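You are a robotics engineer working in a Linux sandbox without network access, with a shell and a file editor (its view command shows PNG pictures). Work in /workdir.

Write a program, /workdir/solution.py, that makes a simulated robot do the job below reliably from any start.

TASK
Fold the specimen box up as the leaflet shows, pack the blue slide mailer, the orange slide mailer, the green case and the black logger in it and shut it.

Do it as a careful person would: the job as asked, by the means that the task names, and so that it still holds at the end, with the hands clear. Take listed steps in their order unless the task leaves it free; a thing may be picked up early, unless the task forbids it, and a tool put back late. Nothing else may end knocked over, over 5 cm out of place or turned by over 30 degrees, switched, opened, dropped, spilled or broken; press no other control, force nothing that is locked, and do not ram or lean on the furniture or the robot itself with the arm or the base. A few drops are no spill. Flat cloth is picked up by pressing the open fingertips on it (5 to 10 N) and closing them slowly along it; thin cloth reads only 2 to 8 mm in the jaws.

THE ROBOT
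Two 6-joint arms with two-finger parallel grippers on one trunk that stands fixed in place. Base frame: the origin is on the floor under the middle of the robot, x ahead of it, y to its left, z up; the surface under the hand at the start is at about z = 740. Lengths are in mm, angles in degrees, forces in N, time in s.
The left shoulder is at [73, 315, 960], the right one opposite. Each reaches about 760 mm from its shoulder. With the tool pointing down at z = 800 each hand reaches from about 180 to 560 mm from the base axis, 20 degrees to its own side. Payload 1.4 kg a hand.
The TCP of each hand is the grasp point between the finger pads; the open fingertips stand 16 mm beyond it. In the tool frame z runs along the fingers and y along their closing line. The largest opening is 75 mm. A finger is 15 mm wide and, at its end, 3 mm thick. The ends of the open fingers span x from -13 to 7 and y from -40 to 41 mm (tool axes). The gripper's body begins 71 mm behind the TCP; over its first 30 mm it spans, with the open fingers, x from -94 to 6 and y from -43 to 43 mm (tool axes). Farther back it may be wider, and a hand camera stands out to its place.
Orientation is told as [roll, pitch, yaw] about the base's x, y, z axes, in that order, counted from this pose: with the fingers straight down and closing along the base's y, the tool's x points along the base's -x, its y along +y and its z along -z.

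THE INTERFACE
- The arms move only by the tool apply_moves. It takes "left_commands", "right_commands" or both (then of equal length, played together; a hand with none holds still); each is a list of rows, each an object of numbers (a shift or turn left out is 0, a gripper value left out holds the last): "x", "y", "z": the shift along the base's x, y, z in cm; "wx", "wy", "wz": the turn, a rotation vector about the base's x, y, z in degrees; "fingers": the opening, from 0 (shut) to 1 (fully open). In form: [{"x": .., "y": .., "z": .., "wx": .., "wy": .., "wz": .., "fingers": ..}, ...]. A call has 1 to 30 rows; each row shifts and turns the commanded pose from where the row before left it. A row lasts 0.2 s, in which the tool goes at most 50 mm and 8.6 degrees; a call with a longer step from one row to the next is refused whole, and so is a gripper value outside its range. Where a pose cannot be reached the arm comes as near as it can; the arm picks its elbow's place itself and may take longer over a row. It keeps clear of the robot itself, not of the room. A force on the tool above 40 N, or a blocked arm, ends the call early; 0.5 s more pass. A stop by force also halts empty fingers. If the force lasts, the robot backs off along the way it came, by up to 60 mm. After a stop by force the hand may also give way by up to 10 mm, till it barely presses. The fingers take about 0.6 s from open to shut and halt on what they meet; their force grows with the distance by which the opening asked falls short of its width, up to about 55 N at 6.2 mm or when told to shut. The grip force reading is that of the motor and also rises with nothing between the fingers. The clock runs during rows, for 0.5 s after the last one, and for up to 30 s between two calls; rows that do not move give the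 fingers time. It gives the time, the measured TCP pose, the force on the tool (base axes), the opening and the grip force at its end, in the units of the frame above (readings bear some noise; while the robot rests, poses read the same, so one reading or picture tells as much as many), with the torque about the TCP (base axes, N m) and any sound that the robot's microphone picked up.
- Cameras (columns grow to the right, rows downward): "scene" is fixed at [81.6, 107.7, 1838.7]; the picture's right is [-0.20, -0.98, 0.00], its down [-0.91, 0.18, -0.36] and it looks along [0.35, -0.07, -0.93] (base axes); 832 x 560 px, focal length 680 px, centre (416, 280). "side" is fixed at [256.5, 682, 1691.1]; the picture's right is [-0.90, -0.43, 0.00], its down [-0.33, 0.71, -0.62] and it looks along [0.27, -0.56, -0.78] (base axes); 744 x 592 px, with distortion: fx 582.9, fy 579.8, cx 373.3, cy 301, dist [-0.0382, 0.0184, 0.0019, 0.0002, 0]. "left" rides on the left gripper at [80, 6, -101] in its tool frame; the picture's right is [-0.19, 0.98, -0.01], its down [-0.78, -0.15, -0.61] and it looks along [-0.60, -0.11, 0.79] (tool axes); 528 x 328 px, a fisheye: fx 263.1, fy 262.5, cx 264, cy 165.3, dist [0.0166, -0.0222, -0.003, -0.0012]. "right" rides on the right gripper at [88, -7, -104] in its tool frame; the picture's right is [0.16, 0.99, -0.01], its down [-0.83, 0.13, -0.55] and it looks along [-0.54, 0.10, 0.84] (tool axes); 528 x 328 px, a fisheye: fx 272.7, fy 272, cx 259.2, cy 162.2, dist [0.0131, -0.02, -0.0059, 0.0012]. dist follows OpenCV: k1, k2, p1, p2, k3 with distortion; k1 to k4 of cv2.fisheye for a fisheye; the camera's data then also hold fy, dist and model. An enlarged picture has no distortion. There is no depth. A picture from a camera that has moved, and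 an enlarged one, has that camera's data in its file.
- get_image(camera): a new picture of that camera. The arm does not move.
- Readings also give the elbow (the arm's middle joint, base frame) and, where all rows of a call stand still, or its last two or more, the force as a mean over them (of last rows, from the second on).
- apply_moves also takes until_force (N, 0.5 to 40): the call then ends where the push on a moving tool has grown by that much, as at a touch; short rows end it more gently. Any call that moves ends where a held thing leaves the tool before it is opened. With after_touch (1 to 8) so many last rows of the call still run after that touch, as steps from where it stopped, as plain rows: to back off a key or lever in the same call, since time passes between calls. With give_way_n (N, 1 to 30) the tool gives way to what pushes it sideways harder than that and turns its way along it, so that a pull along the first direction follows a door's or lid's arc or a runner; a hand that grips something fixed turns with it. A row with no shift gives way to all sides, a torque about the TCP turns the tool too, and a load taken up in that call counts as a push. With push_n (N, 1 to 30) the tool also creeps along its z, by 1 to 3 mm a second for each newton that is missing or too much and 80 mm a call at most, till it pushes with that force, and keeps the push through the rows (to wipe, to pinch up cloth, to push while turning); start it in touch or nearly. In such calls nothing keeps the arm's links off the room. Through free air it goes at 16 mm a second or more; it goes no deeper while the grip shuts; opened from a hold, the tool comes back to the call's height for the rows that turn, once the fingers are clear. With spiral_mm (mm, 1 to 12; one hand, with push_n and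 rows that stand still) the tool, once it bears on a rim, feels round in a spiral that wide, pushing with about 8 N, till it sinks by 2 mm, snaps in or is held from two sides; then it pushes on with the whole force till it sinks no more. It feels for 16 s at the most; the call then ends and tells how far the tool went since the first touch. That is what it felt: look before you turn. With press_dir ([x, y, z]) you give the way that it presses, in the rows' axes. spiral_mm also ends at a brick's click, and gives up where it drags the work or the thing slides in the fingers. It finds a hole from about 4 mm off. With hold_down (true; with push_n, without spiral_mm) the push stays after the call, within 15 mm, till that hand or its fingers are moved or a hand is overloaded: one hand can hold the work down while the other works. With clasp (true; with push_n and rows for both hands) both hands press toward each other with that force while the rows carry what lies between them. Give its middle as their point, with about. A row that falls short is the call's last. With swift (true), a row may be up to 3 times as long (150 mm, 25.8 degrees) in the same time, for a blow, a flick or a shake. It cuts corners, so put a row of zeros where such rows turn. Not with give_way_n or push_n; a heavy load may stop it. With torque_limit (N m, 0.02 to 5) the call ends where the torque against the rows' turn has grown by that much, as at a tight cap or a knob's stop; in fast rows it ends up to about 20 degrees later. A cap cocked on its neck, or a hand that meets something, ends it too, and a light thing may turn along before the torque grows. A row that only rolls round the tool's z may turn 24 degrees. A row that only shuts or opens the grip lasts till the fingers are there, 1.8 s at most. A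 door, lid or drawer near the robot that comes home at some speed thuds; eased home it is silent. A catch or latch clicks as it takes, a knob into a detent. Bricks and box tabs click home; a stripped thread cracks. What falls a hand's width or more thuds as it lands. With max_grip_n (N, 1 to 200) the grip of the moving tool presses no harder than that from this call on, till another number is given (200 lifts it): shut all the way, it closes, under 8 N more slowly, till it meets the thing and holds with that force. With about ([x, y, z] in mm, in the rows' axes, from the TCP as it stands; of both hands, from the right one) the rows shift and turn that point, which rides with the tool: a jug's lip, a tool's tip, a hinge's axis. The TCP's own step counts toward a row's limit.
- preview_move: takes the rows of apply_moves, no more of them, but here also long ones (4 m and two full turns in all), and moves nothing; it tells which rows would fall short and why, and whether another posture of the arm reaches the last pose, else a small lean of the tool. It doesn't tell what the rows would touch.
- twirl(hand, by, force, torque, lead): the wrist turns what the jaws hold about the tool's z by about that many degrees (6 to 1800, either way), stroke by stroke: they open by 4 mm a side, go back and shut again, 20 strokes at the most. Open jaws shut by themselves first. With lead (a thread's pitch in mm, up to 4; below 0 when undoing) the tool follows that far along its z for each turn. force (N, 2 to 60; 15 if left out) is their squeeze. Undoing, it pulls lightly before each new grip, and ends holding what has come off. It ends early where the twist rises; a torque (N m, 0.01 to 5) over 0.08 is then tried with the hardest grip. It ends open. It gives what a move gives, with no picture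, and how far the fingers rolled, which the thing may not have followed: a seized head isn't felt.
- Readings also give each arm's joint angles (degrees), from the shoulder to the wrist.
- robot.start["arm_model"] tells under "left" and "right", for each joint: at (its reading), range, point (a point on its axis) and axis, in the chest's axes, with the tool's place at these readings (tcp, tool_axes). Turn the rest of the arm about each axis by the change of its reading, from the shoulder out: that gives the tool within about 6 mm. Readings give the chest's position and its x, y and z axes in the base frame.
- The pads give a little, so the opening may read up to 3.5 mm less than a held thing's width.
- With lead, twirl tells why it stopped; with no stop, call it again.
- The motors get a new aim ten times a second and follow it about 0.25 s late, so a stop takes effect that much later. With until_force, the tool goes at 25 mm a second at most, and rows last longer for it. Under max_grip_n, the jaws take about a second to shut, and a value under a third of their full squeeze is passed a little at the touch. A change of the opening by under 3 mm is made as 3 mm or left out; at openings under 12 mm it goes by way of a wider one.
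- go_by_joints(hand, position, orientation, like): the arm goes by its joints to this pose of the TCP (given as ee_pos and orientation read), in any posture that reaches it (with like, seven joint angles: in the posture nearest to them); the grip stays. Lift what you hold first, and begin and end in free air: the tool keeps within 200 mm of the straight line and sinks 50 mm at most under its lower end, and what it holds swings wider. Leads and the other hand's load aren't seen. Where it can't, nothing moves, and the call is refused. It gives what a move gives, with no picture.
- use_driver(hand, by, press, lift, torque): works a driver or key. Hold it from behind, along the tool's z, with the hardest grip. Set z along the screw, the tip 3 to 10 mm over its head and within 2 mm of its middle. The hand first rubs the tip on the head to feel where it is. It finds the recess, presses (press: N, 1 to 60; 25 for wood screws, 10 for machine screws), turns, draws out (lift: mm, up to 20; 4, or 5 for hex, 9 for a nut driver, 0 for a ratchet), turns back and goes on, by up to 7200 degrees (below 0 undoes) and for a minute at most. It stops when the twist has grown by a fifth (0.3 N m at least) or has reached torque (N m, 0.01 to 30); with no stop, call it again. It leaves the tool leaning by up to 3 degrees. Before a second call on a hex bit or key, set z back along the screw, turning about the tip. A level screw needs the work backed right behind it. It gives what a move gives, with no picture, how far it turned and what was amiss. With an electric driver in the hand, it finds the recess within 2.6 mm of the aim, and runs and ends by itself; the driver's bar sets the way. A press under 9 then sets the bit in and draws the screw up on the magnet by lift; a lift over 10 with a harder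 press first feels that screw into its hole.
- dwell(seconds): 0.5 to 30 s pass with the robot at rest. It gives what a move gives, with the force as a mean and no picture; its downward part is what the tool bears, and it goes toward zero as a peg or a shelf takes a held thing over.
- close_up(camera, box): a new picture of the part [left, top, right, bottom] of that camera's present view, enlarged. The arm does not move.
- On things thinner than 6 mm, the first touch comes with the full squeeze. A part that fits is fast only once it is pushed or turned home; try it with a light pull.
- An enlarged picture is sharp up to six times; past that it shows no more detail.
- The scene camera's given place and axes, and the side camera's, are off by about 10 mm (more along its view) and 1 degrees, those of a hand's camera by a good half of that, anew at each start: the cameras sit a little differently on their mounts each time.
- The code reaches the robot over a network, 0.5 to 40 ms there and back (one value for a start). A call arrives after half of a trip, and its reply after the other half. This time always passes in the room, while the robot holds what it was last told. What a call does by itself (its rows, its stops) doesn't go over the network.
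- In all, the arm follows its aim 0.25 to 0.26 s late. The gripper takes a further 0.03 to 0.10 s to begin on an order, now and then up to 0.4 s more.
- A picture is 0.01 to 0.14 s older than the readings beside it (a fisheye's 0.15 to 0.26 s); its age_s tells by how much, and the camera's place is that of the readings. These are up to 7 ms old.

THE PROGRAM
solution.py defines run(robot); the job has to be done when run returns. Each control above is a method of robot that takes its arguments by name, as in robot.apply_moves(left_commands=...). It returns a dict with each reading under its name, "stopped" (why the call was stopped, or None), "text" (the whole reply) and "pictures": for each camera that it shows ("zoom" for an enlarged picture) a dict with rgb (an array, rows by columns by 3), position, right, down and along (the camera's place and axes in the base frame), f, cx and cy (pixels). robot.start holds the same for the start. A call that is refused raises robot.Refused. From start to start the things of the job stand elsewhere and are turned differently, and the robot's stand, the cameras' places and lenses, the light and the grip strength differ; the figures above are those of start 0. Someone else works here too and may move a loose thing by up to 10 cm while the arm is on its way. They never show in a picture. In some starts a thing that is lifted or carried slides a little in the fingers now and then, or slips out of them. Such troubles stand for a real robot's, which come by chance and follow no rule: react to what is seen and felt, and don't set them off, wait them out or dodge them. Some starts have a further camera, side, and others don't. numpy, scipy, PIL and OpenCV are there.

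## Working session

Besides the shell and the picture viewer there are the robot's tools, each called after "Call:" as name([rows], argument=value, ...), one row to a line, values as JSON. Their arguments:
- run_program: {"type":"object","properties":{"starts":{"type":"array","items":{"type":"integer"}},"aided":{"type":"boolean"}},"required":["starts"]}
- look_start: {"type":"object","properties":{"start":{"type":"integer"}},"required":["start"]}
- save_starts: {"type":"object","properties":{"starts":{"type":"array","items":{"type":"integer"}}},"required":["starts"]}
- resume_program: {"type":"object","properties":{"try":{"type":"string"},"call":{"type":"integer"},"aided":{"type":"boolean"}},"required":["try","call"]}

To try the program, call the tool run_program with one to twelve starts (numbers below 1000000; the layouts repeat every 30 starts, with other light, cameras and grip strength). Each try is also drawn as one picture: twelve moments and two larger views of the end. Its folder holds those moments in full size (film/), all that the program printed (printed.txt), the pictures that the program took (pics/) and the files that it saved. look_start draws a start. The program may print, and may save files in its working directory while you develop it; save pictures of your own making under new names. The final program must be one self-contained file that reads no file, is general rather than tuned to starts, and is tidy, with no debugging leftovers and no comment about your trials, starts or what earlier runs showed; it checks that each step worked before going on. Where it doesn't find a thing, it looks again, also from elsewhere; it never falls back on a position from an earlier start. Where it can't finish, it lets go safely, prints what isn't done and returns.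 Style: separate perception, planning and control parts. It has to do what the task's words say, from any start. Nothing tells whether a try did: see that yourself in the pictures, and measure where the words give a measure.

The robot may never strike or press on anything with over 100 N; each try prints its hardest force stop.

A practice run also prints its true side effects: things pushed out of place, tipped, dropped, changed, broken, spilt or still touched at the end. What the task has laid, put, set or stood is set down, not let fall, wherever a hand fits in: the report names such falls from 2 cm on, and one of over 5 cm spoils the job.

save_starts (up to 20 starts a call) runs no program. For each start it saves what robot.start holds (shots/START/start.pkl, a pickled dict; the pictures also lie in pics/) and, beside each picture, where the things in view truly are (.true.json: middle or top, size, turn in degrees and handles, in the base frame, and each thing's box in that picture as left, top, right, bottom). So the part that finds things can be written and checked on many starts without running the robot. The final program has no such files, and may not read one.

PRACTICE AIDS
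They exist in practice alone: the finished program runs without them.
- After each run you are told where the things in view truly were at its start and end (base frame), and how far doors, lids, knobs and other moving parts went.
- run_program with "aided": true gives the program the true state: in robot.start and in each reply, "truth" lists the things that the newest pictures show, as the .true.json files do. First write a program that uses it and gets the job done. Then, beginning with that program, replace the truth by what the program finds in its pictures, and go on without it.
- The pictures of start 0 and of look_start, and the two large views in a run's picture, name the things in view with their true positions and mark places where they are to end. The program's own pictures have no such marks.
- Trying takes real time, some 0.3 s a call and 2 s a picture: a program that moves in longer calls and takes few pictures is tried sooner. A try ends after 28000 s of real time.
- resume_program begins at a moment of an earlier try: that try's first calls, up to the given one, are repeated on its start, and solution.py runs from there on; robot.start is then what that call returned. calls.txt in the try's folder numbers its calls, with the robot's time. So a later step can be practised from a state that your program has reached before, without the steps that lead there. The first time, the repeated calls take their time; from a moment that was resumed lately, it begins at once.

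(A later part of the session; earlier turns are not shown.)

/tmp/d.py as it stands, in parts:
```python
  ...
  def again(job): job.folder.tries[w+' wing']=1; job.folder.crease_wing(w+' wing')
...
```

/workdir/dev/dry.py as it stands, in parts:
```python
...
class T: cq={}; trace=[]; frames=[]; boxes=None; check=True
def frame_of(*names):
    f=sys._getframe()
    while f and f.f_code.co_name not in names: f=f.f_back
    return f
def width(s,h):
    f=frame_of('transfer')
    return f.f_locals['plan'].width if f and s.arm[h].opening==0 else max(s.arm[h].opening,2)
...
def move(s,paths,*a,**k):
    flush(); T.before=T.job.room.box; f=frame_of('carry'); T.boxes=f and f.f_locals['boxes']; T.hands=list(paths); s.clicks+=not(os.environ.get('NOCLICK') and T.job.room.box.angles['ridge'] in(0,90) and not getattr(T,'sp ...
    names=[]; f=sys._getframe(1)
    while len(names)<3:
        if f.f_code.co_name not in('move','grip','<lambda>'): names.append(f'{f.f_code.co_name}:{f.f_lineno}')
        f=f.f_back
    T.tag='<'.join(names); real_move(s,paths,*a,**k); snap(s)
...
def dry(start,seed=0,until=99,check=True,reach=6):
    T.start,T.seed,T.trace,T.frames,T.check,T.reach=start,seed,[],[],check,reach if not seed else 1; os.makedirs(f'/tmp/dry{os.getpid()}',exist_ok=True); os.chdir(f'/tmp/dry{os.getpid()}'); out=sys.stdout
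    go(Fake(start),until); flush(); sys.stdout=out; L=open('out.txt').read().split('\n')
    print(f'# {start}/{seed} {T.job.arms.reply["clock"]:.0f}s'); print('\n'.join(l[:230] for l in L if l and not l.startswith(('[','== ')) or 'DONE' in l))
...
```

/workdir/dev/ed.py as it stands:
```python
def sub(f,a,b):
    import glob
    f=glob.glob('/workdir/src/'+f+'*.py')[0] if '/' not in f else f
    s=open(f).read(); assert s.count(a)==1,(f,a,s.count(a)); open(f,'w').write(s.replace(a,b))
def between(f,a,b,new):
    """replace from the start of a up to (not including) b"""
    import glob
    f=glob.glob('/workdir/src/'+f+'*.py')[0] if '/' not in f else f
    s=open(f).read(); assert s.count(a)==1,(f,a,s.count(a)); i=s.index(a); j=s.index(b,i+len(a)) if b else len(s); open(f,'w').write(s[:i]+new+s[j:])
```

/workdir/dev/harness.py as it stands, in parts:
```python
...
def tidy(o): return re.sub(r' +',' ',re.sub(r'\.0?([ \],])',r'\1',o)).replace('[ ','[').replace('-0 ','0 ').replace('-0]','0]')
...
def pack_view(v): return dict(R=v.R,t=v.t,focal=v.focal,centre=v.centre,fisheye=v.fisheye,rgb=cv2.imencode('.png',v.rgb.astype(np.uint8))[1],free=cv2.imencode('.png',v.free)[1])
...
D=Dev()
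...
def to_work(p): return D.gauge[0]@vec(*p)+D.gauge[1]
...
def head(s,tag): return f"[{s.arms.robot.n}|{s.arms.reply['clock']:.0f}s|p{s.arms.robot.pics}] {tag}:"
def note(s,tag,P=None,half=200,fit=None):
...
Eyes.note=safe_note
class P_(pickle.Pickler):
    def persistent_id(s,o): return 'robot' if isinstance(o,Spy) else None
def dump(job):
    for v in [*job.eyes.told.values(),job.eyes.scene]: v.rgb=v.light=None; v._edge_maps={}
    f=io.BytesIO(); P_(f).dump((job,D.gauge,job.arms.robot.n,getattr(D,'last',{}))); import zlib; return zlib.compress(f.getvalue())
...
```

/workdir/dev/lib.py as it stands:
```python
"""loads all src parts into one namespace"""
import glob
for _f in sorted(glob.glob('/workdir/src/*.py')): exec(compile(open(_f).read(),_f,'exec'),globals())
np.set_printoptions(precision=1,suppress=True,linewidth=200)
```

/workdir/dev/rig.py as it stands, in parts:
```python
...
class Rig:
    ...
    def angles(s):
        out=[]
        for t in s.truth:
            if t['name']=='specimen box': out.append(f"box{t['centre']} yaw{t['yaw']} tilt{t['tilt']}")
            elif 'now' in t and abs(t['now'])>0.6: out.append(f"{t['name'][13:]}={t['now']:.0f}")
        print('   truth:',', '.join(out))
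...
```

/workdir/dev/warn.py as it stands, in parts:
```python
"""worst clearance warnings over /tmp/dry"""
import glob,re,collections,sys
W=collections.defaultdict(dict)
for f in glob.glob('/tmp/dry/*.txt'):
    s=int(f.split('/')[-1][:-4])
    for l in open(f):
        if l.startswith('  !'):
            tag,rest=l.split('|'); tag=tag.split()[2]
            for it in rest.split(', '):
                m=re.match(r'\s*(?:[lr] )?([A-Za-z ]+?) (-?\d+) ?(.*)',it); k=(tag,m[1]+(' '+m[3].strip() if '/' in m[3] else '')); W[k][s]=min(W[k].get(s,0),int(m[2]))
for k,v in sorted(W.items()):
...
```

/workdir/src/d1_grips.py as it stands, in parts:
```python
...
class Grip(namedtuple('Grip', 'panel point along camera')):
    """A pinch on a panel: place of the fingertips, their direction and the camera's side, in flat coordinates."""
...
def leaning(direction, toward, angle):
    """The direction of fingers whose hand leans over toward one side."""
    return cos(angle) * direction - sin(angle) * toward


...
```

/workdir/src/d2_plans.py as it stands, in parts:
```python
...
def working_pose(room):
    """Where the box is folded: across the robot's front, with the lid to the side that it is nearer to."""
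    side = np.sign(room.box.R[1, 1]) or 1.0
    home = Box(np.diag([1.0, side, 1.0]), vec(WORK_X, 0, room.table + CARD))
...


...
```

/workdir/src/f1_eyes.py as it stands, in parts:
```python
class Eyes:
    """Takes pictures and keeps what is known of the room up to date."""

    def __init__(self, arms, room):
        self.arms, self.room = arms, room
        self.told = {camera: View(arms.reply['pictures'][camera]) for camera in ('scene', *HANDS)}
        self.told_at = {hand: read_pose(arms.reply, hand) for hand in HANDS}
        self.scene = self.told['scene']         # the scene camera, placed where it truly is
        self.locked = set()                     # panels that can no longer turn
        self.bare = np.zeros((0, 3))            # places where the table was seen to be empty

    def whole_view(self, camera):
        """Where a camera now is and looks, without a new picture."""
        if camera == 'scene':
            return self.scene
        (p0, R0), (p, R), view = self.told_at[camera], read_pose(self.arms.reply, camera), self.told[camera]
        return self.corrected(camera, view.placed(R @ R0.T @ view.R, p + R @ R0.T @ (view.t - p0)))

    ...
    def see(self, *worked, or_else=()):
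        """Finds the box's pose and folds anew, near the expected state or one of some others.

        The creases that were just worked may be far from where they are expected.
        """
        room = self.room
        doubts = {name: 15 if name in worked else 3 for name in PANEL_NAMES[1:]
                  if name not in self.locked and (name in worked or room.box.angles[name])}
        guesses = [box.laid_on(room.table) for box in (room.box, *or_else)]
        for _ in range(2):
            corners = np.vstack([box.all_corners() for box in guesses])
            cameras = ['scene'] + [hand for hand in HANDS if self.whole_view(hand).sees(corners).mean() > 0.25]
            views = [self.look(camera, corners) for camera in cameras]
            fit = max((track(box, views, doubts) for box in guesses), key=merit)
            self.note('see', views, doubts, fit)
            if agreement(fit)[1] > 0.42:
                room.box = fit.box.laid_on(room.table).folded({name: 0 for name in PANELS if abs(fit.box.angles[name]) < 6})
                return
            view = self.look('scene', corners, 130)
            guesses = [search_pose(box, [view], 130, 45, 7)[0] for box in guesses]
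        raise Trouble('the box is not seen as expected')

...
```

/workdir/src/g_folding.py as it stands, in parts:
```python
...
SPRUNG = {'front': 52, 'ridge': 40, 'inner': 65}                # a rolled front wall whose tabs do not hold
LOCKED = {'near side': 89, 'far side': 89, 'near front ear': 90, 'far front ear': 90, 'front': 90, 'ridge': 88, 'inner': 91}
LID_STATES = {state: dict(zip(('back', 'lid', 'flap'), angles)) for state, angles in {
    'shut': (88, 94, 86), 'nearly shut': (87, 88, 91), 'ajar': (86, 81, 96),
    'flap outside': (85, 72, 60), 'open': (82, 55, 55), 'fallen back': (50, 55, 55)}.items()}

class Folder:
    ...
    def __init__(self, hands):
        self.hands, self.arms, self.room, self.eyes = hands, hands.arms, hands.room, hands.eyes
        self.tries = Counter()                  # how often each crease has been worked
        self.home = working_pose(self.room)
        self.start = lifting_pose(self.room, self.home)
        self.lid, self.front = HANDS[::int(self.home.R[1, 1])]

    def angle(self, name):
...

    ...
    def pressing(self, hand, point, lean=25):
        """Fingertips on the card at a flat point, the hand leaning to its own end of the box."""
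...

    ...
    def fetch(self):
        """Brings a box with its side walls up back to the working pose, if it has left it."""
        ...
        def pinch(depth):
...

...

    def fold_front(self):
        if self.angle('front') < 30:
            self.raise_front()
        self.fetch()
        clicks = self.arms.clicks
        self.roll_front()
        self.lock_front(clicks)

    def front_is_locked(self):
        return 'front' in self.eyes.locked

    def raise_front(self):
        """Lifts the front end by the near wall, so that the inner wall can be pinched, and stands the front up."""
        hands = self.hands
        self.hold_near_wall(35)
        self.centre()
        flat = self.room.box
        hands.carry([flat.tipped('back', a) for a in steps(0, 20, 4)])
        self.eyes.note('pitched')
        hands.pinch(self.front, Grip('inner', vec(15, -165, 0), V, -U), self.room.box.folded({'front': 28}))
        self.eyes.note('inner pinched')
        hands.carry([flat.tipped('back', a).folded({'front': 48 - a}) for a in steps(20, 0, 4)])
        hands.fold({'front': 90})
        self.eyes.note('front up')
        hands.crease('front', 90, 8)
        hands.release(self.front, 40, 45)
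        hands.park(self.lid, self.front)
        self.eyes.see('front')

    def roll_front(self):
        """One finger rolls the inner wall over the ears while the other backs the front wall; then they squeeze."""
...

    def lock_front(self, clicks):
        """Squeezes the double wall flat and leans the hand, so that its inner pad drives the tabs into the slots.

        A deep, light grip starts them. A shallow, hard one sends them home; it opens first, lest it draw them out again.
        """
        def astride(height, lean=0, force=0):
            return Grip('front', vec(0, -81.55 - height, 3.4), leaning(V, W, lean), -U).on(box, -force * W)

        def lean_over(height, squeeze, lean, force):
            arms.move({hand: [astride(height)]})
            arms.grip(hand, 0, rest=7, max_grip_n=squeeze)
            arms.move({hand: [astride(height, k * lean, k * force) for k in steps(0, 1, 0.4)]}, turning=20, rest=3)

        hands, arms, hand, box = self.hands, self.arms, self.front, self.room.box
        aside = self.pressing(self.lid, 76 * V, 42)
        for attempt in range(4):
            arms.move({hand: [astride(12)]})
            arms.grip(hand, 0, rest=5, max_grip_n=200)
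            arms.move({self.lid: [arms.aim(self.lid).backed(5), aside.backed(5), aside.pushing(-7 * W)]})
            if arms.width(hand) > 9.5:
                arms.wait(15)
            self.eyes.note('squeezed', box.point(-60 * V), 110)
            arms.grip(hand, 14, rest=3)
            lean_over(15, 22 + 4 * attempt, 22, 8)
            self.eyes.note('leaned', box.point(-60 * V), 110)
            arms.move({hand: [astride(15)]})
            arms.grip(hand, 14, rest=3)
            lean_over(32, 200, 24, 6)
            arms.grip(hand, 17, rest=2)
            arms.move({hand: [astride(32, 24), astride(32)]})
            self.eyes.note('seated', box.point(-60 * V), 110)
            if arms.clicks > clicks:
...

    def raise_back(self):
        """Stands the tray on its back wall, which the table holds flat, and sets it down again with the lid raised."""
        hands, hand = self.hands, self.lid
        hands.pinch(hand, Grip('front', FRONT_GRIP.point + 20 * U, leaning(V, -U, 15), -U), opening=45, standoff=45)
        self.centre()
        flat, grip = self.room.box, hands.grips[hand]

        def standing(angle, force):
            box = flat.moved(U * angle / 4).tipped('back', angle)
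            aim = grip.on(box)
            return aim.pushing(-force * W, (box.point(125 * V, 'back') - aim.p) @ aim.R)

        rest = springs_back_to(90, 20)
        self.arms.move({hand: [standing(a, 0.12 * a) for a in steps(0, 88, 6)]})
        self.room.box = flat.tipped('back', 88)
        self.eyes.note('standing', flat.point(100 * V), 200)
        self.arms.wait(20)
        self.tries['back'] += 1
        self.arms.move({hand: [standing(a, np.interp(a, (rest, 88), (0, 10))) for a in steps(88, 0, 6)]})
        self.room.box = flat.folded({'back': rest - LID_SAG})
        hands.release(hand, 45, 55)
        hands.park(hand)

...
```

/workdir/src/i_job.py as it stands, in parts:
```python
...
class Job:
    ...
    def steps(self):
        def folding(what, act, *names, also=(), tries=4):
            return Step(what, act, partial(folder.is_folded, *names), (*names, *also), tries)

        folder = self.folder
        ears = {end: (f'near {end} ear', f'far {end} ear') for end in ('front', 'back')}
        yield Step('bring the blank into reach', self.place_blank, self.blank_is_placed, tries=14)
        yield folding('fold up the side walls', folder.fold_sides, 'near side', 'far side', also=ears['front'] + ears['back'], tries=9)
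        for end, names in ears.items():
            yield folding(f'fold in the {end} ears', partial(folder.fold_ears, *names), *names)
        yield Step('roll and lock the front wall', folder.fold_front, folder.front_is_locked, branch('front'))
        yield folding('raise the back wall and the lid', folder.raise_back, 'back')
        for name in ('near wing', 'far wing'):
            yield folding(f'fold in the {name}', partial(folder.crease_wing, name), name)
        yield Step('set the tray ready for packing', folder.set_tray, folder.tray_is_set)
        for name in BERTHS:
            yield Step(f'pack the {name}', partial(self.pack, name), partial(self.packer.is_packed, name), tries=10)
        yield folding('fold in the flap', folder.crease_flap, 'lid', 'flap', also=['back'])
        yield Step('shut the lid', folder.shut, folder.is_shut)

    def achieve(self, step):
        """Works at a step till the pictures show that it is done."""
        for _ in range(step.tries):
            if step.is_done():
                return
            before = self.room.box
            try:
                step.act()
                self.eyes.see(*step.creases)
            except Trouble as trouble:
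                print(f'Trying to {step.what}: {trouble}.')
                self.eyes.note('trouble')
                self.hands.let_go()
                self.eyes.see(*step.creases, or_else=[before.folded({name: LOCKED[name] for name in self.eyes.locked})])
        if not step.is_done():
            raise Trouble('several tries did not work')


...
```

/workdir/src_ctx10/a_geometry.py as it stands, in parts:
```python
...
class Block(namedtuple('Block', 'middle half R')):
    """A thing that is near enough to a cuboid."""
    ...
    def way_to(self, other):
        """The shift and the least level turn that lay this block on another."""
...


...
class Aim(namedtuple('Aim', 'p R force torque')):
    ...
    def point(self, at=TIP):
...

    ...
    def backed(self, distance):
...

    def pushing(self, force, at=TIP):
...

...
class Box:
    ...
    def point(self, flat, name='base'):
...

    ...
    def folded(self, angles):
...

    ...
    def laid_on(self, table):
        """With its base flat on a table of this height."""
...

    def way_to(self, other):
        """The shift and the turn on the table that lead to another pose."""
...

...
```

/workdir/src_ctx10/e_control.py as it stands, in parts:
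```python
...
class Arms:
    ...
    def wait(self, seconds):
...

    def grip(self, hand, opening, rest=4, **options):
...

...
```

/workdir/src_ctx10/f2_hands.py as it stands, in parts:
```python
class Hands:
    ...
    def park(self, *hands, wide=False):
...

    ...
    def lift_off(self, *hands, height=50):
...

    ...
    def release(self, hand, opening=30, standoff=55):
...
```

```bash
cd /workdir; cp -r src src_ctx11; PYTHONPATH=dev python3 - <<'E'
from ed import *
between('g_','    def fold_front(self):','    def raise_front(self):','''    def fold_front(self):
        hands = self.hands
        if self.eyes.locked:
            hands.pinch(self.front, FRONT_GRIP, opening=45, standoff=45)
        else:
            if self.angle('front') < 30:
                self.raise_front()
            self.fetch()
            self.roll_front()
            self.start_tabs()
        if self.eyes.locked:
            self.lever_tabs(32, 200, 24, 9)
            self.tabs_are_home = True
            hands.release(self.front, 45, 60)
        hands.park(self.front)

''')
between('g_','    def lock_front(self, clicks):','    def raise_back(self):','''    def start_tabs(self):
        """Squeezes the double wall flat and levers it with a deep, light grip till the tabs click into their slots."""
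        hands, arms, hand = self.hands, self.arms, self.front
        for attempt in range(4):
            arms.grip(hand, 0, rest=5, max_grip_n=200)
            if arms.width(hand) > 9.5:
                arms.wait(15)
            self.eyes.note('squeezed', self.room.box.point(-60 * V), 110)
            self.lever_tabs(15, 22 + 5 * attempt, 22, 5)
            if self.eyes.locked:
                break
        else:
            hands.release(hand, 45, 60)
        self.room.box = self.room.box.folded(self.eyes.locked or SPRUNG)
        hands.lift_off(self.lid)
        hands.park(self.lid)

    def lever_tabs(self, height, squeeze, lean, force):
        """Leans the hand that is astride the double wall, so that its inner pad drives the inner wall down.

        The grip is eased for the way back, lest it draw the wall up again.
        """
        def astride(k):
            return Grip('front', vec(0, -81.55 - height, 3.4), leaning(V, W, k * lean), -U).on(self.room.box, -k * force * W)

        arms, hand = self.arms, self.front
        arms.grip(hand, 14, rest=3)
        arms.move({hand: [astride(0)]})
        arms.grip(hand, 0, rest=7, max_grip_n=squeeze)
        arms.move({hand: [astride(k) for k in steps(0, 1, 0.4)]}, turning=20, rest=3)
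        self.eyes.note('leaned', self.room.box.point(-60 * V), 110)
        arms.grip(hand, 0, rest=5, max_grip_n=18)
        arms.move({hand: [astride(0)]})
        arms.grip(hand, 14, rest=3, max_grip_n=200)
        self.eyes.note('levered', self.room.box.point(-60 * V), 110)

''')
sub('g_',"LOCKED = {'near side': 89, 'far side': 89, 'near front ear': 90, 'far front ear': 90, 'front': 90, 'ridge': 88, 'inner': 91}\n","")
sub('g_',"        self.home = working_pose(self.room)\n","        self.tabs_are_home = False\n        self.home = working_pose(self.room)\n")
sub('f1','class Eyes:',"LOCKED = {'near side': 89, 'far side': 89, 'near front ear': 90, 'far front ear': 90, 'front': 90, 'ridge': 88, 'inner': 91}\n\n\nclass Eyes:")
sub('f1',"        self.locked = set()                     # panels that can no longer turn\n","")
sub('f1',"    def whole_view(self, camera):",'''    @property
    def locked(self):
        """The angles of the panels that can no longer turn: there are some once the tabs have clicked."""
        return LOCKED if self.arms.clicks else {}

    def whole_view(self, camera):''')
sub('f1',"guesses = [box.laid_on(room.table) for","guesses = [box.folded(self.locked).laid_on(room.table) for")
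sub('i_',"or_else=[before.folded({name: LOCKED[name] for name in self.eyes.locked})]","or_else=[before]")
sub('i_',"folder.front_is_locked","lambda: folder.tabs_are_home")
s=open('dev/dry.py').read()
s=s.replace("s.clicks+=not(os.environ.get('NOCLICK') and T.job.room.box.angles['ridge'] in(0,90) and not getattr(T,'sprung',0))","s.clicks+=bool(frame_of('lever_tabs')) and not(os.environ.get('NOCLICK') and not getattr(T,'sprung',0))")
open('dev/dry.py','w').write(s)
s=open('dev/harness.py').read()
s=s.replace("class P_(pickle","""real_find_items=Eyes.find_items
def find_items(s,names,view,near=None):
    found=real_find_items(s,names,view,near); spy=s.arms.robot; o=''
    for n in names:
        t=spy.seen.get(n)
        if n not in found: o+=f' {n[:5]}:none' if t else ''
        elif t and D.gauge is not None:
            b=s.room.blocks[n]; sh,tu=Block(to_work(t['centre']),b.half,D.gauge[0]@rot(t['yaw']*W)).way_to(b)
            if np.linalg.norm(sh[:2])>5 or abs(tu)>8: o+=f' {n[:5]}:{sh[:2].round()} {tu:.0f} size{(2*b.half).round()}'
    if o:
        print(tidy(head(s,'items')+(' hand' if view.fisheye is not None else '')+(' near' if near is not None else '')+o))
        if D.gauge is not None: pickle.dump(dict(view=pack_view(view),names=list(names),near=near,room=s.room,truth={n:spy.seen.get(n) for n in names},gauge=D.gauge),open(f'item{spy.n:04d}.pkl','wb'))
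    return found
Eyes.find_items=find_items
class P_(pickle""")
open('dev/harness.py','w').write(s)
E
cd dev; time ./dryall 1 6; ./sum | grep -v 's;$' | head; python3 warn.py -3 'crease.* flap$' | grep -i 'tabs\|fold_front' | cut -c1-200
```

```text
lever_tabs:322<start_tabs:301<fold_front:220 CN j5/body 4 27:-15 17:-7 19:-6 25:-5
lever_tabs:322<start_tabs:301<fold_front:220 NC body/j5 3 0:-9 12:-8 2:-5
lever_tabs:324<start_tabs:301<fold_front:220 CN j5/body 4 27:-15 17:-7 19:-6 25:-5
lever_tabs:324<start_tabs:301<fold_front:220 NC body/j5 3 0:-9 12:-8 2:-5
real	1m17.865s
user	2m27.950s
sys	0m1.258s
```

```bash
cd /workdir; PYTHONPATH=dev python3 - <<'E'
from ed import *
sub('g_',"""        for attempt in range(4):
            arms.grip(hand, 0, rest=5, max_grip_n=200)
""","""        aside = self.pressing(self.lid, 76 * V, 42)
        for attempt in range(4):
            arms.grip(hand, 0, rest=5, max_grip_n=200)
            arms.move({self.lid: [arms.aim(self.lid).backed(5), aside.backed(5), aside.pushing(-7 * W)]})
""")
sub('g_',"22 + 5 * attempt, 22, 5)","22 + 4 * attempt, 22, 8)")
E
cd dev; ./dryall 1 99; ./sum | grep -v 's;== DONE;$'; python3 warn.py -3 'crease.* flap$' | cut -c1-170; NOCLICK=1 python3 dry.py 5 0 6 | grep -v '^  !'; cd ..; dev/stub "D.tries={0:6,1:5,4:3,2:3,3:3,5:2,6:3,7:3,13:3,14:3}; go(robot)"
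```

```text
pinch:75<crease_wing:365<achieve:98 Cplate 1 13:-11
pinch:76<crease_wing:365<achieve:98 Cplate 1 13:-3
raise_blank:125<fold_sides:78<achieve:98 Cplate 1 13:-6
transfer:76<bring:60<pack:126 flap 1 2:-7
transfer:77<bring:60<pack:126 flap 1 2:-3
transfer:84<bring:60<pack:126 flap 1 2:-7
# 5/0 659s
```

Call:
run_program(starts=[975,976,977,979,983,985,987,988,989,992,998,1004], aided=true)

```text
start 975: the program ran to its end; ended at 1179 s after 605 calls; force stops 0; side effects: none; picture: runs/063_start975/film.png
truly, at the start (base frame, mm): specimen box middle [526.0, 132.0, 745.0], turned 150.0 degrees; blue slide mailer middle [642.0, 377.0, 752.0], turned 156.0 degrees; specimen box inside top [525.0, 131.0, 746.0], turned 150.0 degrees; orange slide mailer middle [480.0, 414.0, 752.0], turned 92.0 degrees; green case middle [639.0, -274.0, 752.0], turned 55.0 degrees; black logger middle [349.0, 258.0, 752.0], turned 149.0 degrees; specimen box right lid wing middle [328.0, 1.0, 745.0], turned to 0.0 degrees (shut 90.0, open 0.0); specimen box lid flap middle [374.0, -134.0, 745.0], turned to 0.0 degrees (shut 90.0, open 0.0); specimen box lid middle [422.0, -49.0, 745.0], turned to 0.0 degrees (shut 90.0, open 0.0); specimen box right back ear middle [371.0, 98.0, 745.0], turned to 0.0 degrees (shut 90.0, open 0.0); specimen box back wall middle [472.0, 39.0, 745.0], turned to -0.0 degrees (shut 90.0, open 0.0); specimen box right side middle [424.0, 191.0, 745.0], turned to 0.0 degrees (shut 90.0, open 0.0); specimen box right front ear middle [477.0, 284.0, 745.0], turned to -0.0 degrees (shut 90.0, open 0.0); specimen box left lid wing middle [513.0, -105.0, 745.0], turned to 0.0 degrees (shut 90.0, open 0.0); specimen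 box left back ear middle [574.0, -18.0, 745.0], turned to 0.0 degrees (shut 90.0, open 0.0); specimen box front wall middle [579.0, 226.0, 745.0], turned to -0.0 degrees (shut 90.0, open 0.0)
truly, at the end (base frame, mm): specimen box middle [421.0, 2.0, 745.0], turned -180.0 degrees; blue slide mailer middle [445.0, -28.0, 755.0], turned -180.0 degrees; specimen box inside top [421.0, 0.0, 746.0], turned -180.0 degrees; orange slide mailer middle [440.0, 27.0, 755.0], turned -180.0 degrees; green case middle [361.0, -25.0, 755.0], turned 1.0 degrees; black logger middle [371.0, 25.0, 755.0], turned 90.0 degrees; specimen box right front ear middle [358.0, 80.0, 771.0], turned to 89.6 degrees (shut 90.0, open 0.0); specimen box right back ear middle [358.0, -77.0, 771.0], turned to 89.5 degrees (shut 90.0, open 0.0); specimen box wall top middle [421.0, 81.0, 796.0], turned to 89.3 degrees (shut 90.0, open 0.0); specimen box front wall middle [421.0, 84.0, 771.0], turned to 89.4 degrees (shut 90.0, open 0.0); specimen box inner wall middle [421.0, 77.0, 771.0], turned to 90.1 degrees (shut 90.0, open 0.0); specimen box back wall middle [421.0, -81.0, 771.0], turned to 87.7 degrees (shut 90.0, open 0.0); specimen box lid flap middle [421.0, 72.0, 768.0], turned to 84.7 degrees (shut 90.0, open 0.0); specimen box left front ear middle [483.0, 81.0, 771.0], turned to 89.6 degrees (shut 90.0, open 0.0)
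truly, parts that move: specimen box right lid wing turns from 90 (shut) to 0 (open) degrees: 0 at the start, 0 to 146.2 on the way, 88 at the end; specimen box lid flap turns from 90 (shut) to 0 (open) degrees: 0 at the start, -14.1 to 101.9 on the way, 84.7 at the end; specimen box lid turns from 90 (shut) to 0 (open) degrees: 0 at the start, -2 to 94.8 on the way, 94.8 at the end; specimen box right back ear turns from 90 (shut) to 0 (open) degrees: 0 at the start, -23.7 to 158.4 on the way, 89.5 at the end; specimen box back wall turns from 90 (shut) to 0 (open) degrees: -0 at the start, -14.5 to 90.5 on the way, 87.7 at the end; specimen box right side turns from 90 (shut) to 0 (open) degrees: 0 at the start, -0.3 to 146.1 on the way, 89.7 at the end; specimen box right front ear turns from 90 (shut) to 0 (open) degrees: -0 at the start, -23.4 to 156.9 on the way, 89.6 at the end; specimen box left lid wing turns from 90 (shut) to 0 (open) degrees: 0 at the start, 0 to 154.5 on the way, 91.2 at the end

start 976: the program ran to its end; ended at 1242 s after 620 calls; force stops 0; side effects: none; picture: runs/063_start976/film.png
truly, at the start (base frame, mm): specimen box middle [420.0, -116.0, 738.0], turned -6.0 degrees; blue slide mailer middle [582.0, 286.0, 746.0], turned 177.0 degrees; specimen box inside top [420.0, -114.0, 739.0], turned -6.0 degrees; orange slide mailer middle [389.0, 246.0, 746.0], turned -158.0 degrees; green case middle [454.0, 337.0, 746.0], turned -62.0 degrees; black logger middle [389.0, -370.0, 745.0], turned 65.0 degrees; specimen box left side middle [303.0, -103.0, 738.0], turned to 0.0 degrees (shut 90.0, open 0.0); specimen box left front ear middle [292.0, -210.0, 738.0], turned to -0.0 degrees (shut 90.0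, open 0.0); specimen box left back ear middle [315.0, 3.0, 738.0], turned to 0.0 degrees (shut 90.0, open 0.0); specimen box front wall middle [408.0, -223.0, 738.0], turned to -0.0 degrees (shut 90.0, open 0.0); specimen box back wall middle [431.0, -9.0, 738.0], turned to -0.0 degrees (shut 90.0, open 0.0); specimen box wall top middle [405.0, -251.0, 738.0], turned to -0.0 degrees (shut 90.0, open 0.0); specimen box inner wall middle [402.0, -280.0, 738.0], turned to -0.0 degrees (shut 90.0, open 0.0); specimen box left lid wing middle [337.0, 107.0, 738.0], turned to 0.0 degrees (shut 90.0, open 0.0); specimen box right side middle [536.0, -129.0, 738.0], turned to 0.0 degrees (shut 90.0, open 0.0); specimen box lid middle [442.0, 92.0, 738.0], turned to 0.0 degrees (shut 90.0, open 0.0)
truly, at the end (base frame, mm): specimen box middle [397.0, -2.0, 738.0], turned 0.0 degrees; blue slide mailer middle [421.0, 32.0, 749.0], turned -179.0 degrees; specimen box inside top [397.0, -1.0, 739.0], turned 0.0 degrees; orange slide mailer middle [418.0, -22.0, 749.0], turned -179.0 degrees; green case middle [345.0, 35.0, 749.0], turned 0.0 degrees; black logger middle [347.0, -28.0, 748.0], turned -89.0 degrees; specimen box left front ear middle [334.0, -81.0, 764.0], turned to 89.6 degrees (shut 90.0, open 0.0); specimen box left back ear middle [334.0, 76.0, 764.0], turned to 89.5 degrees (shut 90.0, open 0.0); specimen box wall top middle [397.0, -81.0, 789.0], turned to 88.3 degrees (shut 90.0, open 0.0); specimen box front wall middle [397.0, -84.0, 764.0], turned to 89.5 degrees (shut 90.0, open 0.0); specimen box back wall middle [397.0, 80.0, 764.0], turned to 87.6 degrees (shut 90.0, open 0.0); specimen box inner wall middle [397.0, -78.0, 764.0], turned to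 92.2 degrees (shut 90.0, open 0.0); specimen box lid flap middle [397.0, -73.0, 762.0], turned to 83.6 degrees (shut 90.0, open 0.0); specimen box right front ear middle [459.0, -81.0, 764.0], turned to 89.6 degrees (shut 90.0, open 0.0)
truly, parts that move: specimen box left side turns from 90 (shut) to 0 (open) degrees: 0 at the start, 0 to 145.8 on the way, 89.7 at the end; specimen box left front ear turns from 90 (shut) to 0 (open) degrees: -0 at the start, -22.4 to 157.2 on the way, 89.6 at the end; specimen box left back ear turns from 90 (shut) to 0 (open) degrees: 0 at the start, -22.7 to 157.9 on the way, 89.5 at the end; specimen box front wall turns from 90 (shut) to 0 (open) degrees: -0 at the start, -0.5 to 90.5 on the way, 89.5 at the end; specimen box back wall turns from 90 (shut) to 0 (open) degrees: -0 at the start, -12.9 to 88.8 on the way, 87.6 at the end; specimen box wall top turns from 90 (shut) to 0 (open) degrees: -0 at the start, -0.1 to 98.2 on the way, 88.3 at the end; specimen box inner wall turns from 90 (shut) to 0 (open) degrees: -0 at the start, -0 to 109.2 on the way, 92.2 at the end; specimen box left lid wing turns from 90 (shut) to 0 (open) degrees: 0 at the start, 0 to 153.5 on the way, 91 at the end

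start 977: the program ran to its end; ended at 1216 s after 605 calls; force stops 0; side effects: none; picture: runs/063_start977/film.png
truly, at the start (base frame, mm): specimen box middle [499.0, 29.0, 750.0], turned 174.0 degrees; blue slide mailer middle [402.0, 417.0, 759.0], turned 6.0 degrees; specimen box inside top [499.0, 27.0, 752.0], turned 174.0 degrees; orange slide mailer middle [455.0, -357.0, 759.0], turned 95.0 degrees; green case middle [535.0, 298.0, 758.0], turned 42.0 degrees; black logger middle [315.0, 311.0, 758.0], turned 48.0 degrees; specimen box right front ear middle [393.0, 147.0, 750.0], turned to -0.0 degrees (shut 90.0, open 0.0); specimen box right back ear middle [373.0, -66.0, 750.0], turned to 0.0 degrees (shut 90.0, open 0.0); specimen box right side middle [383.0, 40.0, 750.0], turned to 0.0 degrees (shut 90.0, open 0.0); specimen box right lid wing middle [373.0, -173.0, 750.0], turned to 0.0 degrees (shut 90.0, open 0.0); specimen box inner wall middle [515.0, 192.0, 750.0], turned to -0.0 degrees (shut 90.0, open 0.0); specimen box wall top middle [512.0, 164.0, 750.0], turned to -0.0 degrees (shut 90.0, open 0.0); specimen box front wall middle [510.0, 135.0, 750.0], turned to -0.0 degrees (shut 90.0, open 0.0); specimen box back wall middle [489.0, -78.0, 750.0], turned to -0.0 degrees (shut 90.0, open 0.0); specimen box lid middle [479.0, -180.0, 750.0], turned to 0.0 degrees (shut 90.0, open 0.0); specimen box lid flap middle [470.0, -277.0, 750.0], turned to 0.0 degrees (shut 90.0, open 0.0)
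truly, at the end (base frame, mm): specimen box middle [394.0, -4.0, 750.0], turned -179.0 degrees; blue slide mailer middle [420.0, -34.0, 762.0], turned 1.0 degrees; specimen box inside top [394.0, -5.0, 752.0], turned -179.0 degrees; orange slide mailer middle [416.0, 18.0, 762.0], turned -179.0 degrees; green case middle [344.0, -39.0, 761.0], turned 1.0 degrees; black logger middle [345.0, 18.0, 761.0], turned -89.0 degrees; specimen box right front ear middle [331.0, 74.0, 776.0], turned to 89.6 degrees (shut 90.0, open 0.0); specimen box right back ear middle [331.0, -83.0, 776.0], turned to 89.5 degrees (shut 90.0, open 0.0); specimen box wall top middle [393.0, 75.0, 802.0], turned to 86.6 degrees (shut 90.0, open 0.0); specimen box front wall middle [393.0, 78.0, 776.0], turned to 89.4 degrees (shut 90.0, open 0.0); specimen box back wall middle [394.0, -86.0, 776.0], turned to 87.7 degrees (shut 90.0, open 0.0); specimen box inner wall middle [393.0, 71.0, 777.0], turned to 92.7 degrees (shut 90.0, open 0.0); specimen box lid flap middle [393.0, 66.0, 774.0], turned to 84.8 degrees (shut 90.0, open 0.0); specimen box left front ear middle [455.0, 75.0, 776.0], turned to 89.6 degrees (shut 90.0, open 0.0); specimen box left back ear middle [457.0, -82.0, 776.0], turned to 89.5 degrees (shut 90.0, open 0.0)
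truly, parts that move: specimen box right front ear turns from 90 (shut) to 0 (open) degrees: -0 at the start, -27 to 156.7 on the way, 89.6 at the end; specimen box right back ear turns from 90 (shut) to 0 (open) degrees: 0 at the start, -27.4 to 158.4 on the way, 89.5 at the end; specimen box right side turns from 90 (shut) to 0 (open) degrees: 0 at the start, 0 to 147.4 on the way, 89.7 at the end; specimen box right lid wing turns from 90 (shut) to 0 (open) degrees: 0 at the start, 0 to 149.7 on the way, 88.7 at the end; specimen box inner wall turns from 90 (shut) to 0 (open) degrees: -0 at the start, -0 to 108.9 on the way, 92.7 at the end; specimen box wall top turns from 90 (shut) to 0 (open) degrees: -0 at the start, -0.1 to 98.2 on the way, 86.6 at the end; specimen box front wall turns from 90 (shut) to 0 (open) degrees: -0 at the start, -1.2 to 90.6 on the way, 89.4 at the end; specimen box back wall turns from 90 (shut) to 0 (open) degrees: -0 at the start, -11.4 to 90.5 on the way, 87.7 at the end

start 979: the program ran to its end; ended at 1207 s after 607 calls; force stops 0; side effects: none; picture: runs/063_start979/film.png
truly, at the start (base frame, mm): specimen box middle [402.0, 151.0, 747.0], turned 172.0 degrees; blue slide mailer middle [488.0, 401.0, 754.0], turned -125.0 degrees; specimen box inside top [401.0, 149.0, 748.0], turned 172.0 degrees; orange slide mailer middle [397.0, 505.0, 754.0], turned -68.0 degrees; green case middle [627.0, 414.0, 754.0], turned -157.0 degrees; black logger middle [580.0, -157.0, 753.0], turned 89.0 degrees; specimen box right back ear middle [272.0, 60.0, 747.0], turned to 0.0 degrees (shut 90.0, open 0.0); specimen box right lid wing middle [268.0, -46.0, 747.0], turned to 0.0 degrees (shut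 90.0, open 0.0); specimen box back wall middle [387.0, 44.0, 747.0], turned to -0.0 degrees (shut 90.0, open 0.0); specimen box lid middle [374.0, -57.0, 747.0], turned to -0.0 degrees (shut 90.0, open 0.0); specimen box right front ear middle [300.0, 273.0, 747.0], turned to -0.0 degrees (shut 90.0, open 0.0); specimen box inner wall middle [423.0, 314.0, 747.0], turned to -0.0 degrees (shut 90.0, open 0.0); specimen box right side middle [286.0, 166.0, 747.0], turned to -0.0 degrees (shut 90.0, open 0.0); specimen box wall top middle [420.0, 286.0, 747.0], turned to -0.0 degrees (shut 90.0, open 0.0); specimen box lid flap middle [361.0, -153.0, 747.0], turned to 0.0 degrees (shut 90.0, open 0.0); specimen box front wall middle [416.0, 257.0, 747.0], turned to -0.0 degrees (shut 90.0, open 0.0)
truly, at the end (base frame, mm): specimen box middle [404.0, 0.0, 747.0], turned -178.0 degrees; blue slide mailer middle [427.0, -30.0, 757.0], turned -178.0 degrees; specimen box inside top [404.0, -1.0, 748.0], turned -178.0 degrees; orange slide mailer middle [428.0, 25.0, 757.0], turned 3.0 degrees; green case middle [353.0, -36.0, 757.0], turned -177.0 degrees; black logger middle [351.0, 27.0, 756.0], turned 92.0 degrees; specimen box right back ear middle [343.0, -80.0, 772.0], turned to 89.5 degrees (shut 90.0, open 0.0); specimen box wall top middle [401.0, 79.0, 798.0], turned to 88.2 degrees (shut 90.0, open 0.0); specimen box back wall middle [406.0, -82.0, 772.0], turned to 87.7 degrees (shut 90.0, open 0.0); specimen box front wall middle [401.0, 82.0, 772.0], turned to 89.4 degrees (shut 90.0, open 0.0); specimen box inner wall middle [401.0, 75.0, 773.0], turned to 91.1 degrees (shut 90.0, open 0.0); specimen box lid flap middle [401.0, 71.0, 770.0], turned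 to 84.8 degrees (shut 90.0, open 0.0); specimen box left front ear middle [463.0, 81.0, 772.0], turned to 89.6 degrees (shut 90.0, open 0.0); specimen box left back ear middle [469.0, -76.0, 772.0], turned to 89.5 degrees (shut 90.0, open 0.0)
truly, parts that move: specimen box right back ear turns from 90 (shut) to 0 (open) degrees: 0 at the start, -20.6 to 158.1 on the way, 89.5 at the end; specimen box right lid wing turns from 90 (shut) to 0 (open) degrees: 0 at the start, 0 to 151.6 on the way, 89.9 at the end; specimen box back wall turns from 90 (shut) to 0 (open) degrees: -0 at the start, -9.2 to 90.5 on the way, 87.7 at the end; specimen box lid turns from 90 (shut) to 0 (open) degrees: -0 at the start, -1.8 to 94.8 on the way, 94.8 at the end; specimen box right front ear turns from 90 (shut) to 0 (open) degrees: -0 at the start, -20.3 to 156.3 on the way, 89.6 at the end; specimen box inner wall turns from 90 (shut) to 0 (open) degrees: -0 at the start, -0 to 101.2 on the way, 91.1 at the end; specimen box right side turns from 90 (shut) to 0 (open) degrees: -0 at the start, -0 to 145 on the way, 89.7 at the end; specimen box wall top turns from 90 (shut) to 0 (open) degrees: -0 at the start, -0.1 to 98.1 on the way, 88.2 at the end

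start 983: the program ran to its end; ended at 349 s after 211 calls; force stops 0; side effects: none; picture: runs/063_start983/film.png
truly, at the start (base frame, mm): specimen box middle [347.0, 115.0, 732.0], turned 169.0 degrees; blue slide mailer middle [294.0, 415.0, 740.0], turned 139.0 degrees; specimen box inside top [347.0, 113.0, 733.0], turned 169.0 degrees; orange slide mailer middle [438.0, 344.0, 740.0], turned 154.0 degrees; green case middle [248.0, 326.0, 739.0], turned -121.0 degrees; black logger middle [484.0, -155.0, 739.0], turned 81.0 degrees; specimen box back wall middle [327.0, 10.0, 732.0], turned to -0.0 degrees (shut 90.0, open 0.0); specimen box right back ear middle [212.0, 33.0, 732.0], turned to 0.0 degrees (shut 90.0, open 0.0); specimen box lid middle [307.0, -90.0, 732.0], turned to -0.0 degrees (shut 90.0, open 0.0); specimen box right lid wing middle [202.0, -73.0, 732.0], turned to 0.0 degrees (shut 90.0, open 0.0); specimen box inner wall middle [379.0, 276.0, 732.0], turned to -0.0 degrees (shut 90.0, open 0.0); specimen box wall top middle [374.0, 248.0, 732.0], turned to -0.0 degrees (shut 90.0, open 0.0); specimen box right side middle [233.0, 138.0, 732.0], turned to -0.0 degrees (shut 90.0, open 0.0); specimen box right front ear middle [253.0, 243.0, 732.0], turned to -0.0 degrees (shut 90.0, open 0.0); specimen box left back ear middle [442.0, -12.0, 732.0], turned to 0.0 degrees (shut 90.0, open 0.0); specimen box front wall middle [368.0, 220.0, 732.0], turned to -0.0 degrees (shut 90.0, open 0.0)
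truly, at the end (base frame, mm): specimen box middle [347.0, 115.0, 732.0], turned 169.0 degrees; blue slide mailer middle [294.0, 415.0, 740.0], turned 139.0 degrees; specimen box inside top [347.0, 113.0, 733.0], turned 169.0 degrees; orange slide mailer middle [438.0, 344.0, 740.0], turned 154.0 degrees; green case middle [248.0, 326.0, 739.0], turned -121.0 degrees; black logger middle [500.0, -211.0, 739.0], turned 12.0 degrees; specimen box right front ear middle [253.0, 243.0, 732.0], turned to -0.0 degrees (shut 90.0, open 0.0); specimen box inner wall middle [379.0, 276.0, 732.0], turned to -0.0 degrees (shut 90.0, open 0.0); specimen box wall top middle [374.0, 248.0, 732.0], turned to -0.0 degrees (shut 90.0, open 0.0); specimen box front wall middle [368.0, 220.0, 732.0], turned to -0.0 degrees (shut 90.0, open 0.0); specimen box lid flap middle [288.0, -186.0, 732.0], turned to 0.0 degrees (shut 90.0, open 0.0); specimen box right side middle [233.0, 138.0, 732.0], turned to -0.0 degrees (shut 90.0, open 0.0); specimen box left front ear middle [483.0, 198.0, 732.0], turned to -0.0 degrees (shut 90.0, open 0.0); specimen box lid middle [307.0, -90.0, 732.0], turned to -0.0 degrees (shut 90.0, open 0.0); specimen box left lid wing middle [411.0, -114.0, 732.0], turned to 0.0 degrees (shut 90.0, open 0.0); specimen box right lid wing middle [202.0, -73.0, 732.0], turned to 0.0 degrees (shut 90.0, open 0.0)
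truly, parts that move: specimen box back wall turns from 90 (shut) to 0 (open) degrees: -0 at the start, -0 to -0 on the way, -0 at the end; specimen box right back ear turns from 90 (shut) to 0 (open) degrees: 0 at the start, 0 to 0 on the way, 0 at the end; specimen box lid turns from 90 (shut) to 0 (open) degrees: -0 at the start, -0 to -0 on the way, -0 at the end; specimen box right lid wing turns from 90 (shut) to 0 (open) degrees: 0 at the start, 0 to 0 on the way, 0 at the end; specimen box inner wall turns from 90 (shut) to 0 (open) degrees: -0 at the start, -0 to -0 on the way, -0 at the end; specimen box wall top turns from 90 (shut) to 0 (open) degrees: -0 at the start, -0 to -0 on the way, -0 at the end; specimen box right side turns from 90 (shut) to 0 (open) degrees: -0 at the start, -0 to -0 on the way, -0 at the end; specimen box right front ear turns from 90 (shut) to 0 (open) degrees: -0 at the start, -0 to -0 on the way, -0 at the end

start 985: the program ran to its end; ended at 1346 s after 687 calls; force stops 1, the hardest at 40 N; side effects: none; picture: runs/063_start985/film.png
truly, at the start (base frame, mm): specimen box middle [510.0, 248.0, 736.0], turned -172.0 degrees; blue slide mailer middle [357.0, 478.0, 743.0], turned 58.0 degrees; specimen box inside top [510.0, 247.0, 737.0], turned -172.0 degrees; orange slide mailer middle [391.0, -173.0, 743.0], turned 41.0 degrees; green case middle [503.0, 547.0, 744.0], turned -117.0 degrees; black logger middle [610.0, 482.0, 743.0], turned -69.0 degrees; specimen box right front ear middle [380.0, 339.0, 736.0], turned to -0.0 degrees (shut 90.0, open 0.0); specimen box right side middle [394.0, 233.0, 736.0], turned to 0.0 degrees (shut 90.0, open 0.0); specimen box right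 lid wing middle [433.0, 24.0, 736.0], turned to 0.0 degrees (shut 90.0, open 0.0); specimen box right back ear middle [408.0, 127.0, 736.0], turned to 0.0 degrees (shut 90.0, open 0.0); specimen box wall top middle [492.0, 383.0, 736.0], turned to -0.0 degrees (shut 90.0, open 0.0); specimen box front wall middle [496.0, 355.0, 736.0], turned to -0.0 degrees (shut 90.0, open 0.0); specimen box inner wall middle [488.0, 411.0, 736.0], turned to -0.0 degrees (shut 90.0, open 0.0); specimen box lid middle [538.0, 41.0, 736.0], turned to 0.0 degrees (shut 90.0, open 0.0); specimen box back wall middle [524.0, 142.0, 736.0], turned to -0.0 degrees (shut 90.0, open 0.0); specimen box lid flap middle [551.0, -56.0, 736.0], turned to 0.0 degrees (shut 90.0, open 0.0)
truly, at the end (base frame, mm): specimen box middle [404.0, 0.0, 736.0], turned 180.0 degrees; blue slide mailer middle [427.0, -29.0, 746.0], turned 0.0 degrees; green case middle [348.0, -29.0, 747.0], turned 179.0 degrees; black logger middle [354.0, 30.0, 746.0], turned 89.0 degrees; specimen box right front ear middle [342.0, 79.0, 761.0], turned to 89.6 degrees (shut 90.0, open 0.0); specimen box right back ear middle [340.0, -78.0, 761.0], turned to 89.5 degrees (shut 90.0, open 0.0); specimen box wall top middle [404.0, 79.0, 787.0], turned to 87.8 degrees (shut 90.0, open 0.0); specimen box back wall middle [403.0, -82.0, 761.0], turned to 87.7 degrees (shut 90.0, open 0.0); specimen box front wall middle [405.0, 82.0, 761.0], turned to 89.4 degrees (shut 90.0, open 0.0); specimen box inner wall middle [404.0, 75.0, 762.0], turned to 91.4 degrees (shut 90.0, open 0.0); specimen box lid flap middle [404.0, 71.0, 759.0], turned to 84.9 degrees (shut 90.0, open 0.0); specimen box left front ear middle [467.0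, 78.0, 761.0], turned to 89.6 degrees (shut 90.0, open 0.0); specimen box left back ear middle [467.0, -78.0, 761.0], turned to 89.5 degrees (shut 90.0, open 0.0)
truly, parts that move: specimen box right front ear turns from 90 (shut) to 0 (open) degrees: -0 at the start, -23.1 to 157.3 on the way, 89.6 at the end; specimen box right side turns from 90 (shut) to 0 (open) degrees: 0 at the start, -0.3 to 146 on the way, 89.7 at the end; specimen box right lid wing turns from 90 (shut) to 0 (open) degrees: 0 at the start, 0 to 156.4 on the way, 92.6 at the end; specimen box right back ear turns from 90 (shut) to 0 (open) degrees: 0 at the start, -23.4 to 157.7 on the way, 89.5 at the end; specimen box wall top turns from 90 (shut) to 0 (open) degrees: -0 at the start, -0.1 to 98.1 on the way, 87.8 at the end; specimen box front wall turns from 90 (shut) to 0 (open) degrees: -0 at the start, -0.9 to 90.5 on the way, 89.4 at the end; specimen box inner wall turns from 90 (shut) to 0 (open) degrees: -0 at the start, -0 to 108.9 on the way, 91.4 at the end; specimen box lid turns from 90 (shut) to 0 (open) degrees: 0 at the start, -1.4 to 94.8 on the way, 94.8 at the end

start 987: the program ran to its end; ended at 1258 s after 624 calls; force stops 0; side effects: none; picture: runs/063_start987/film.png
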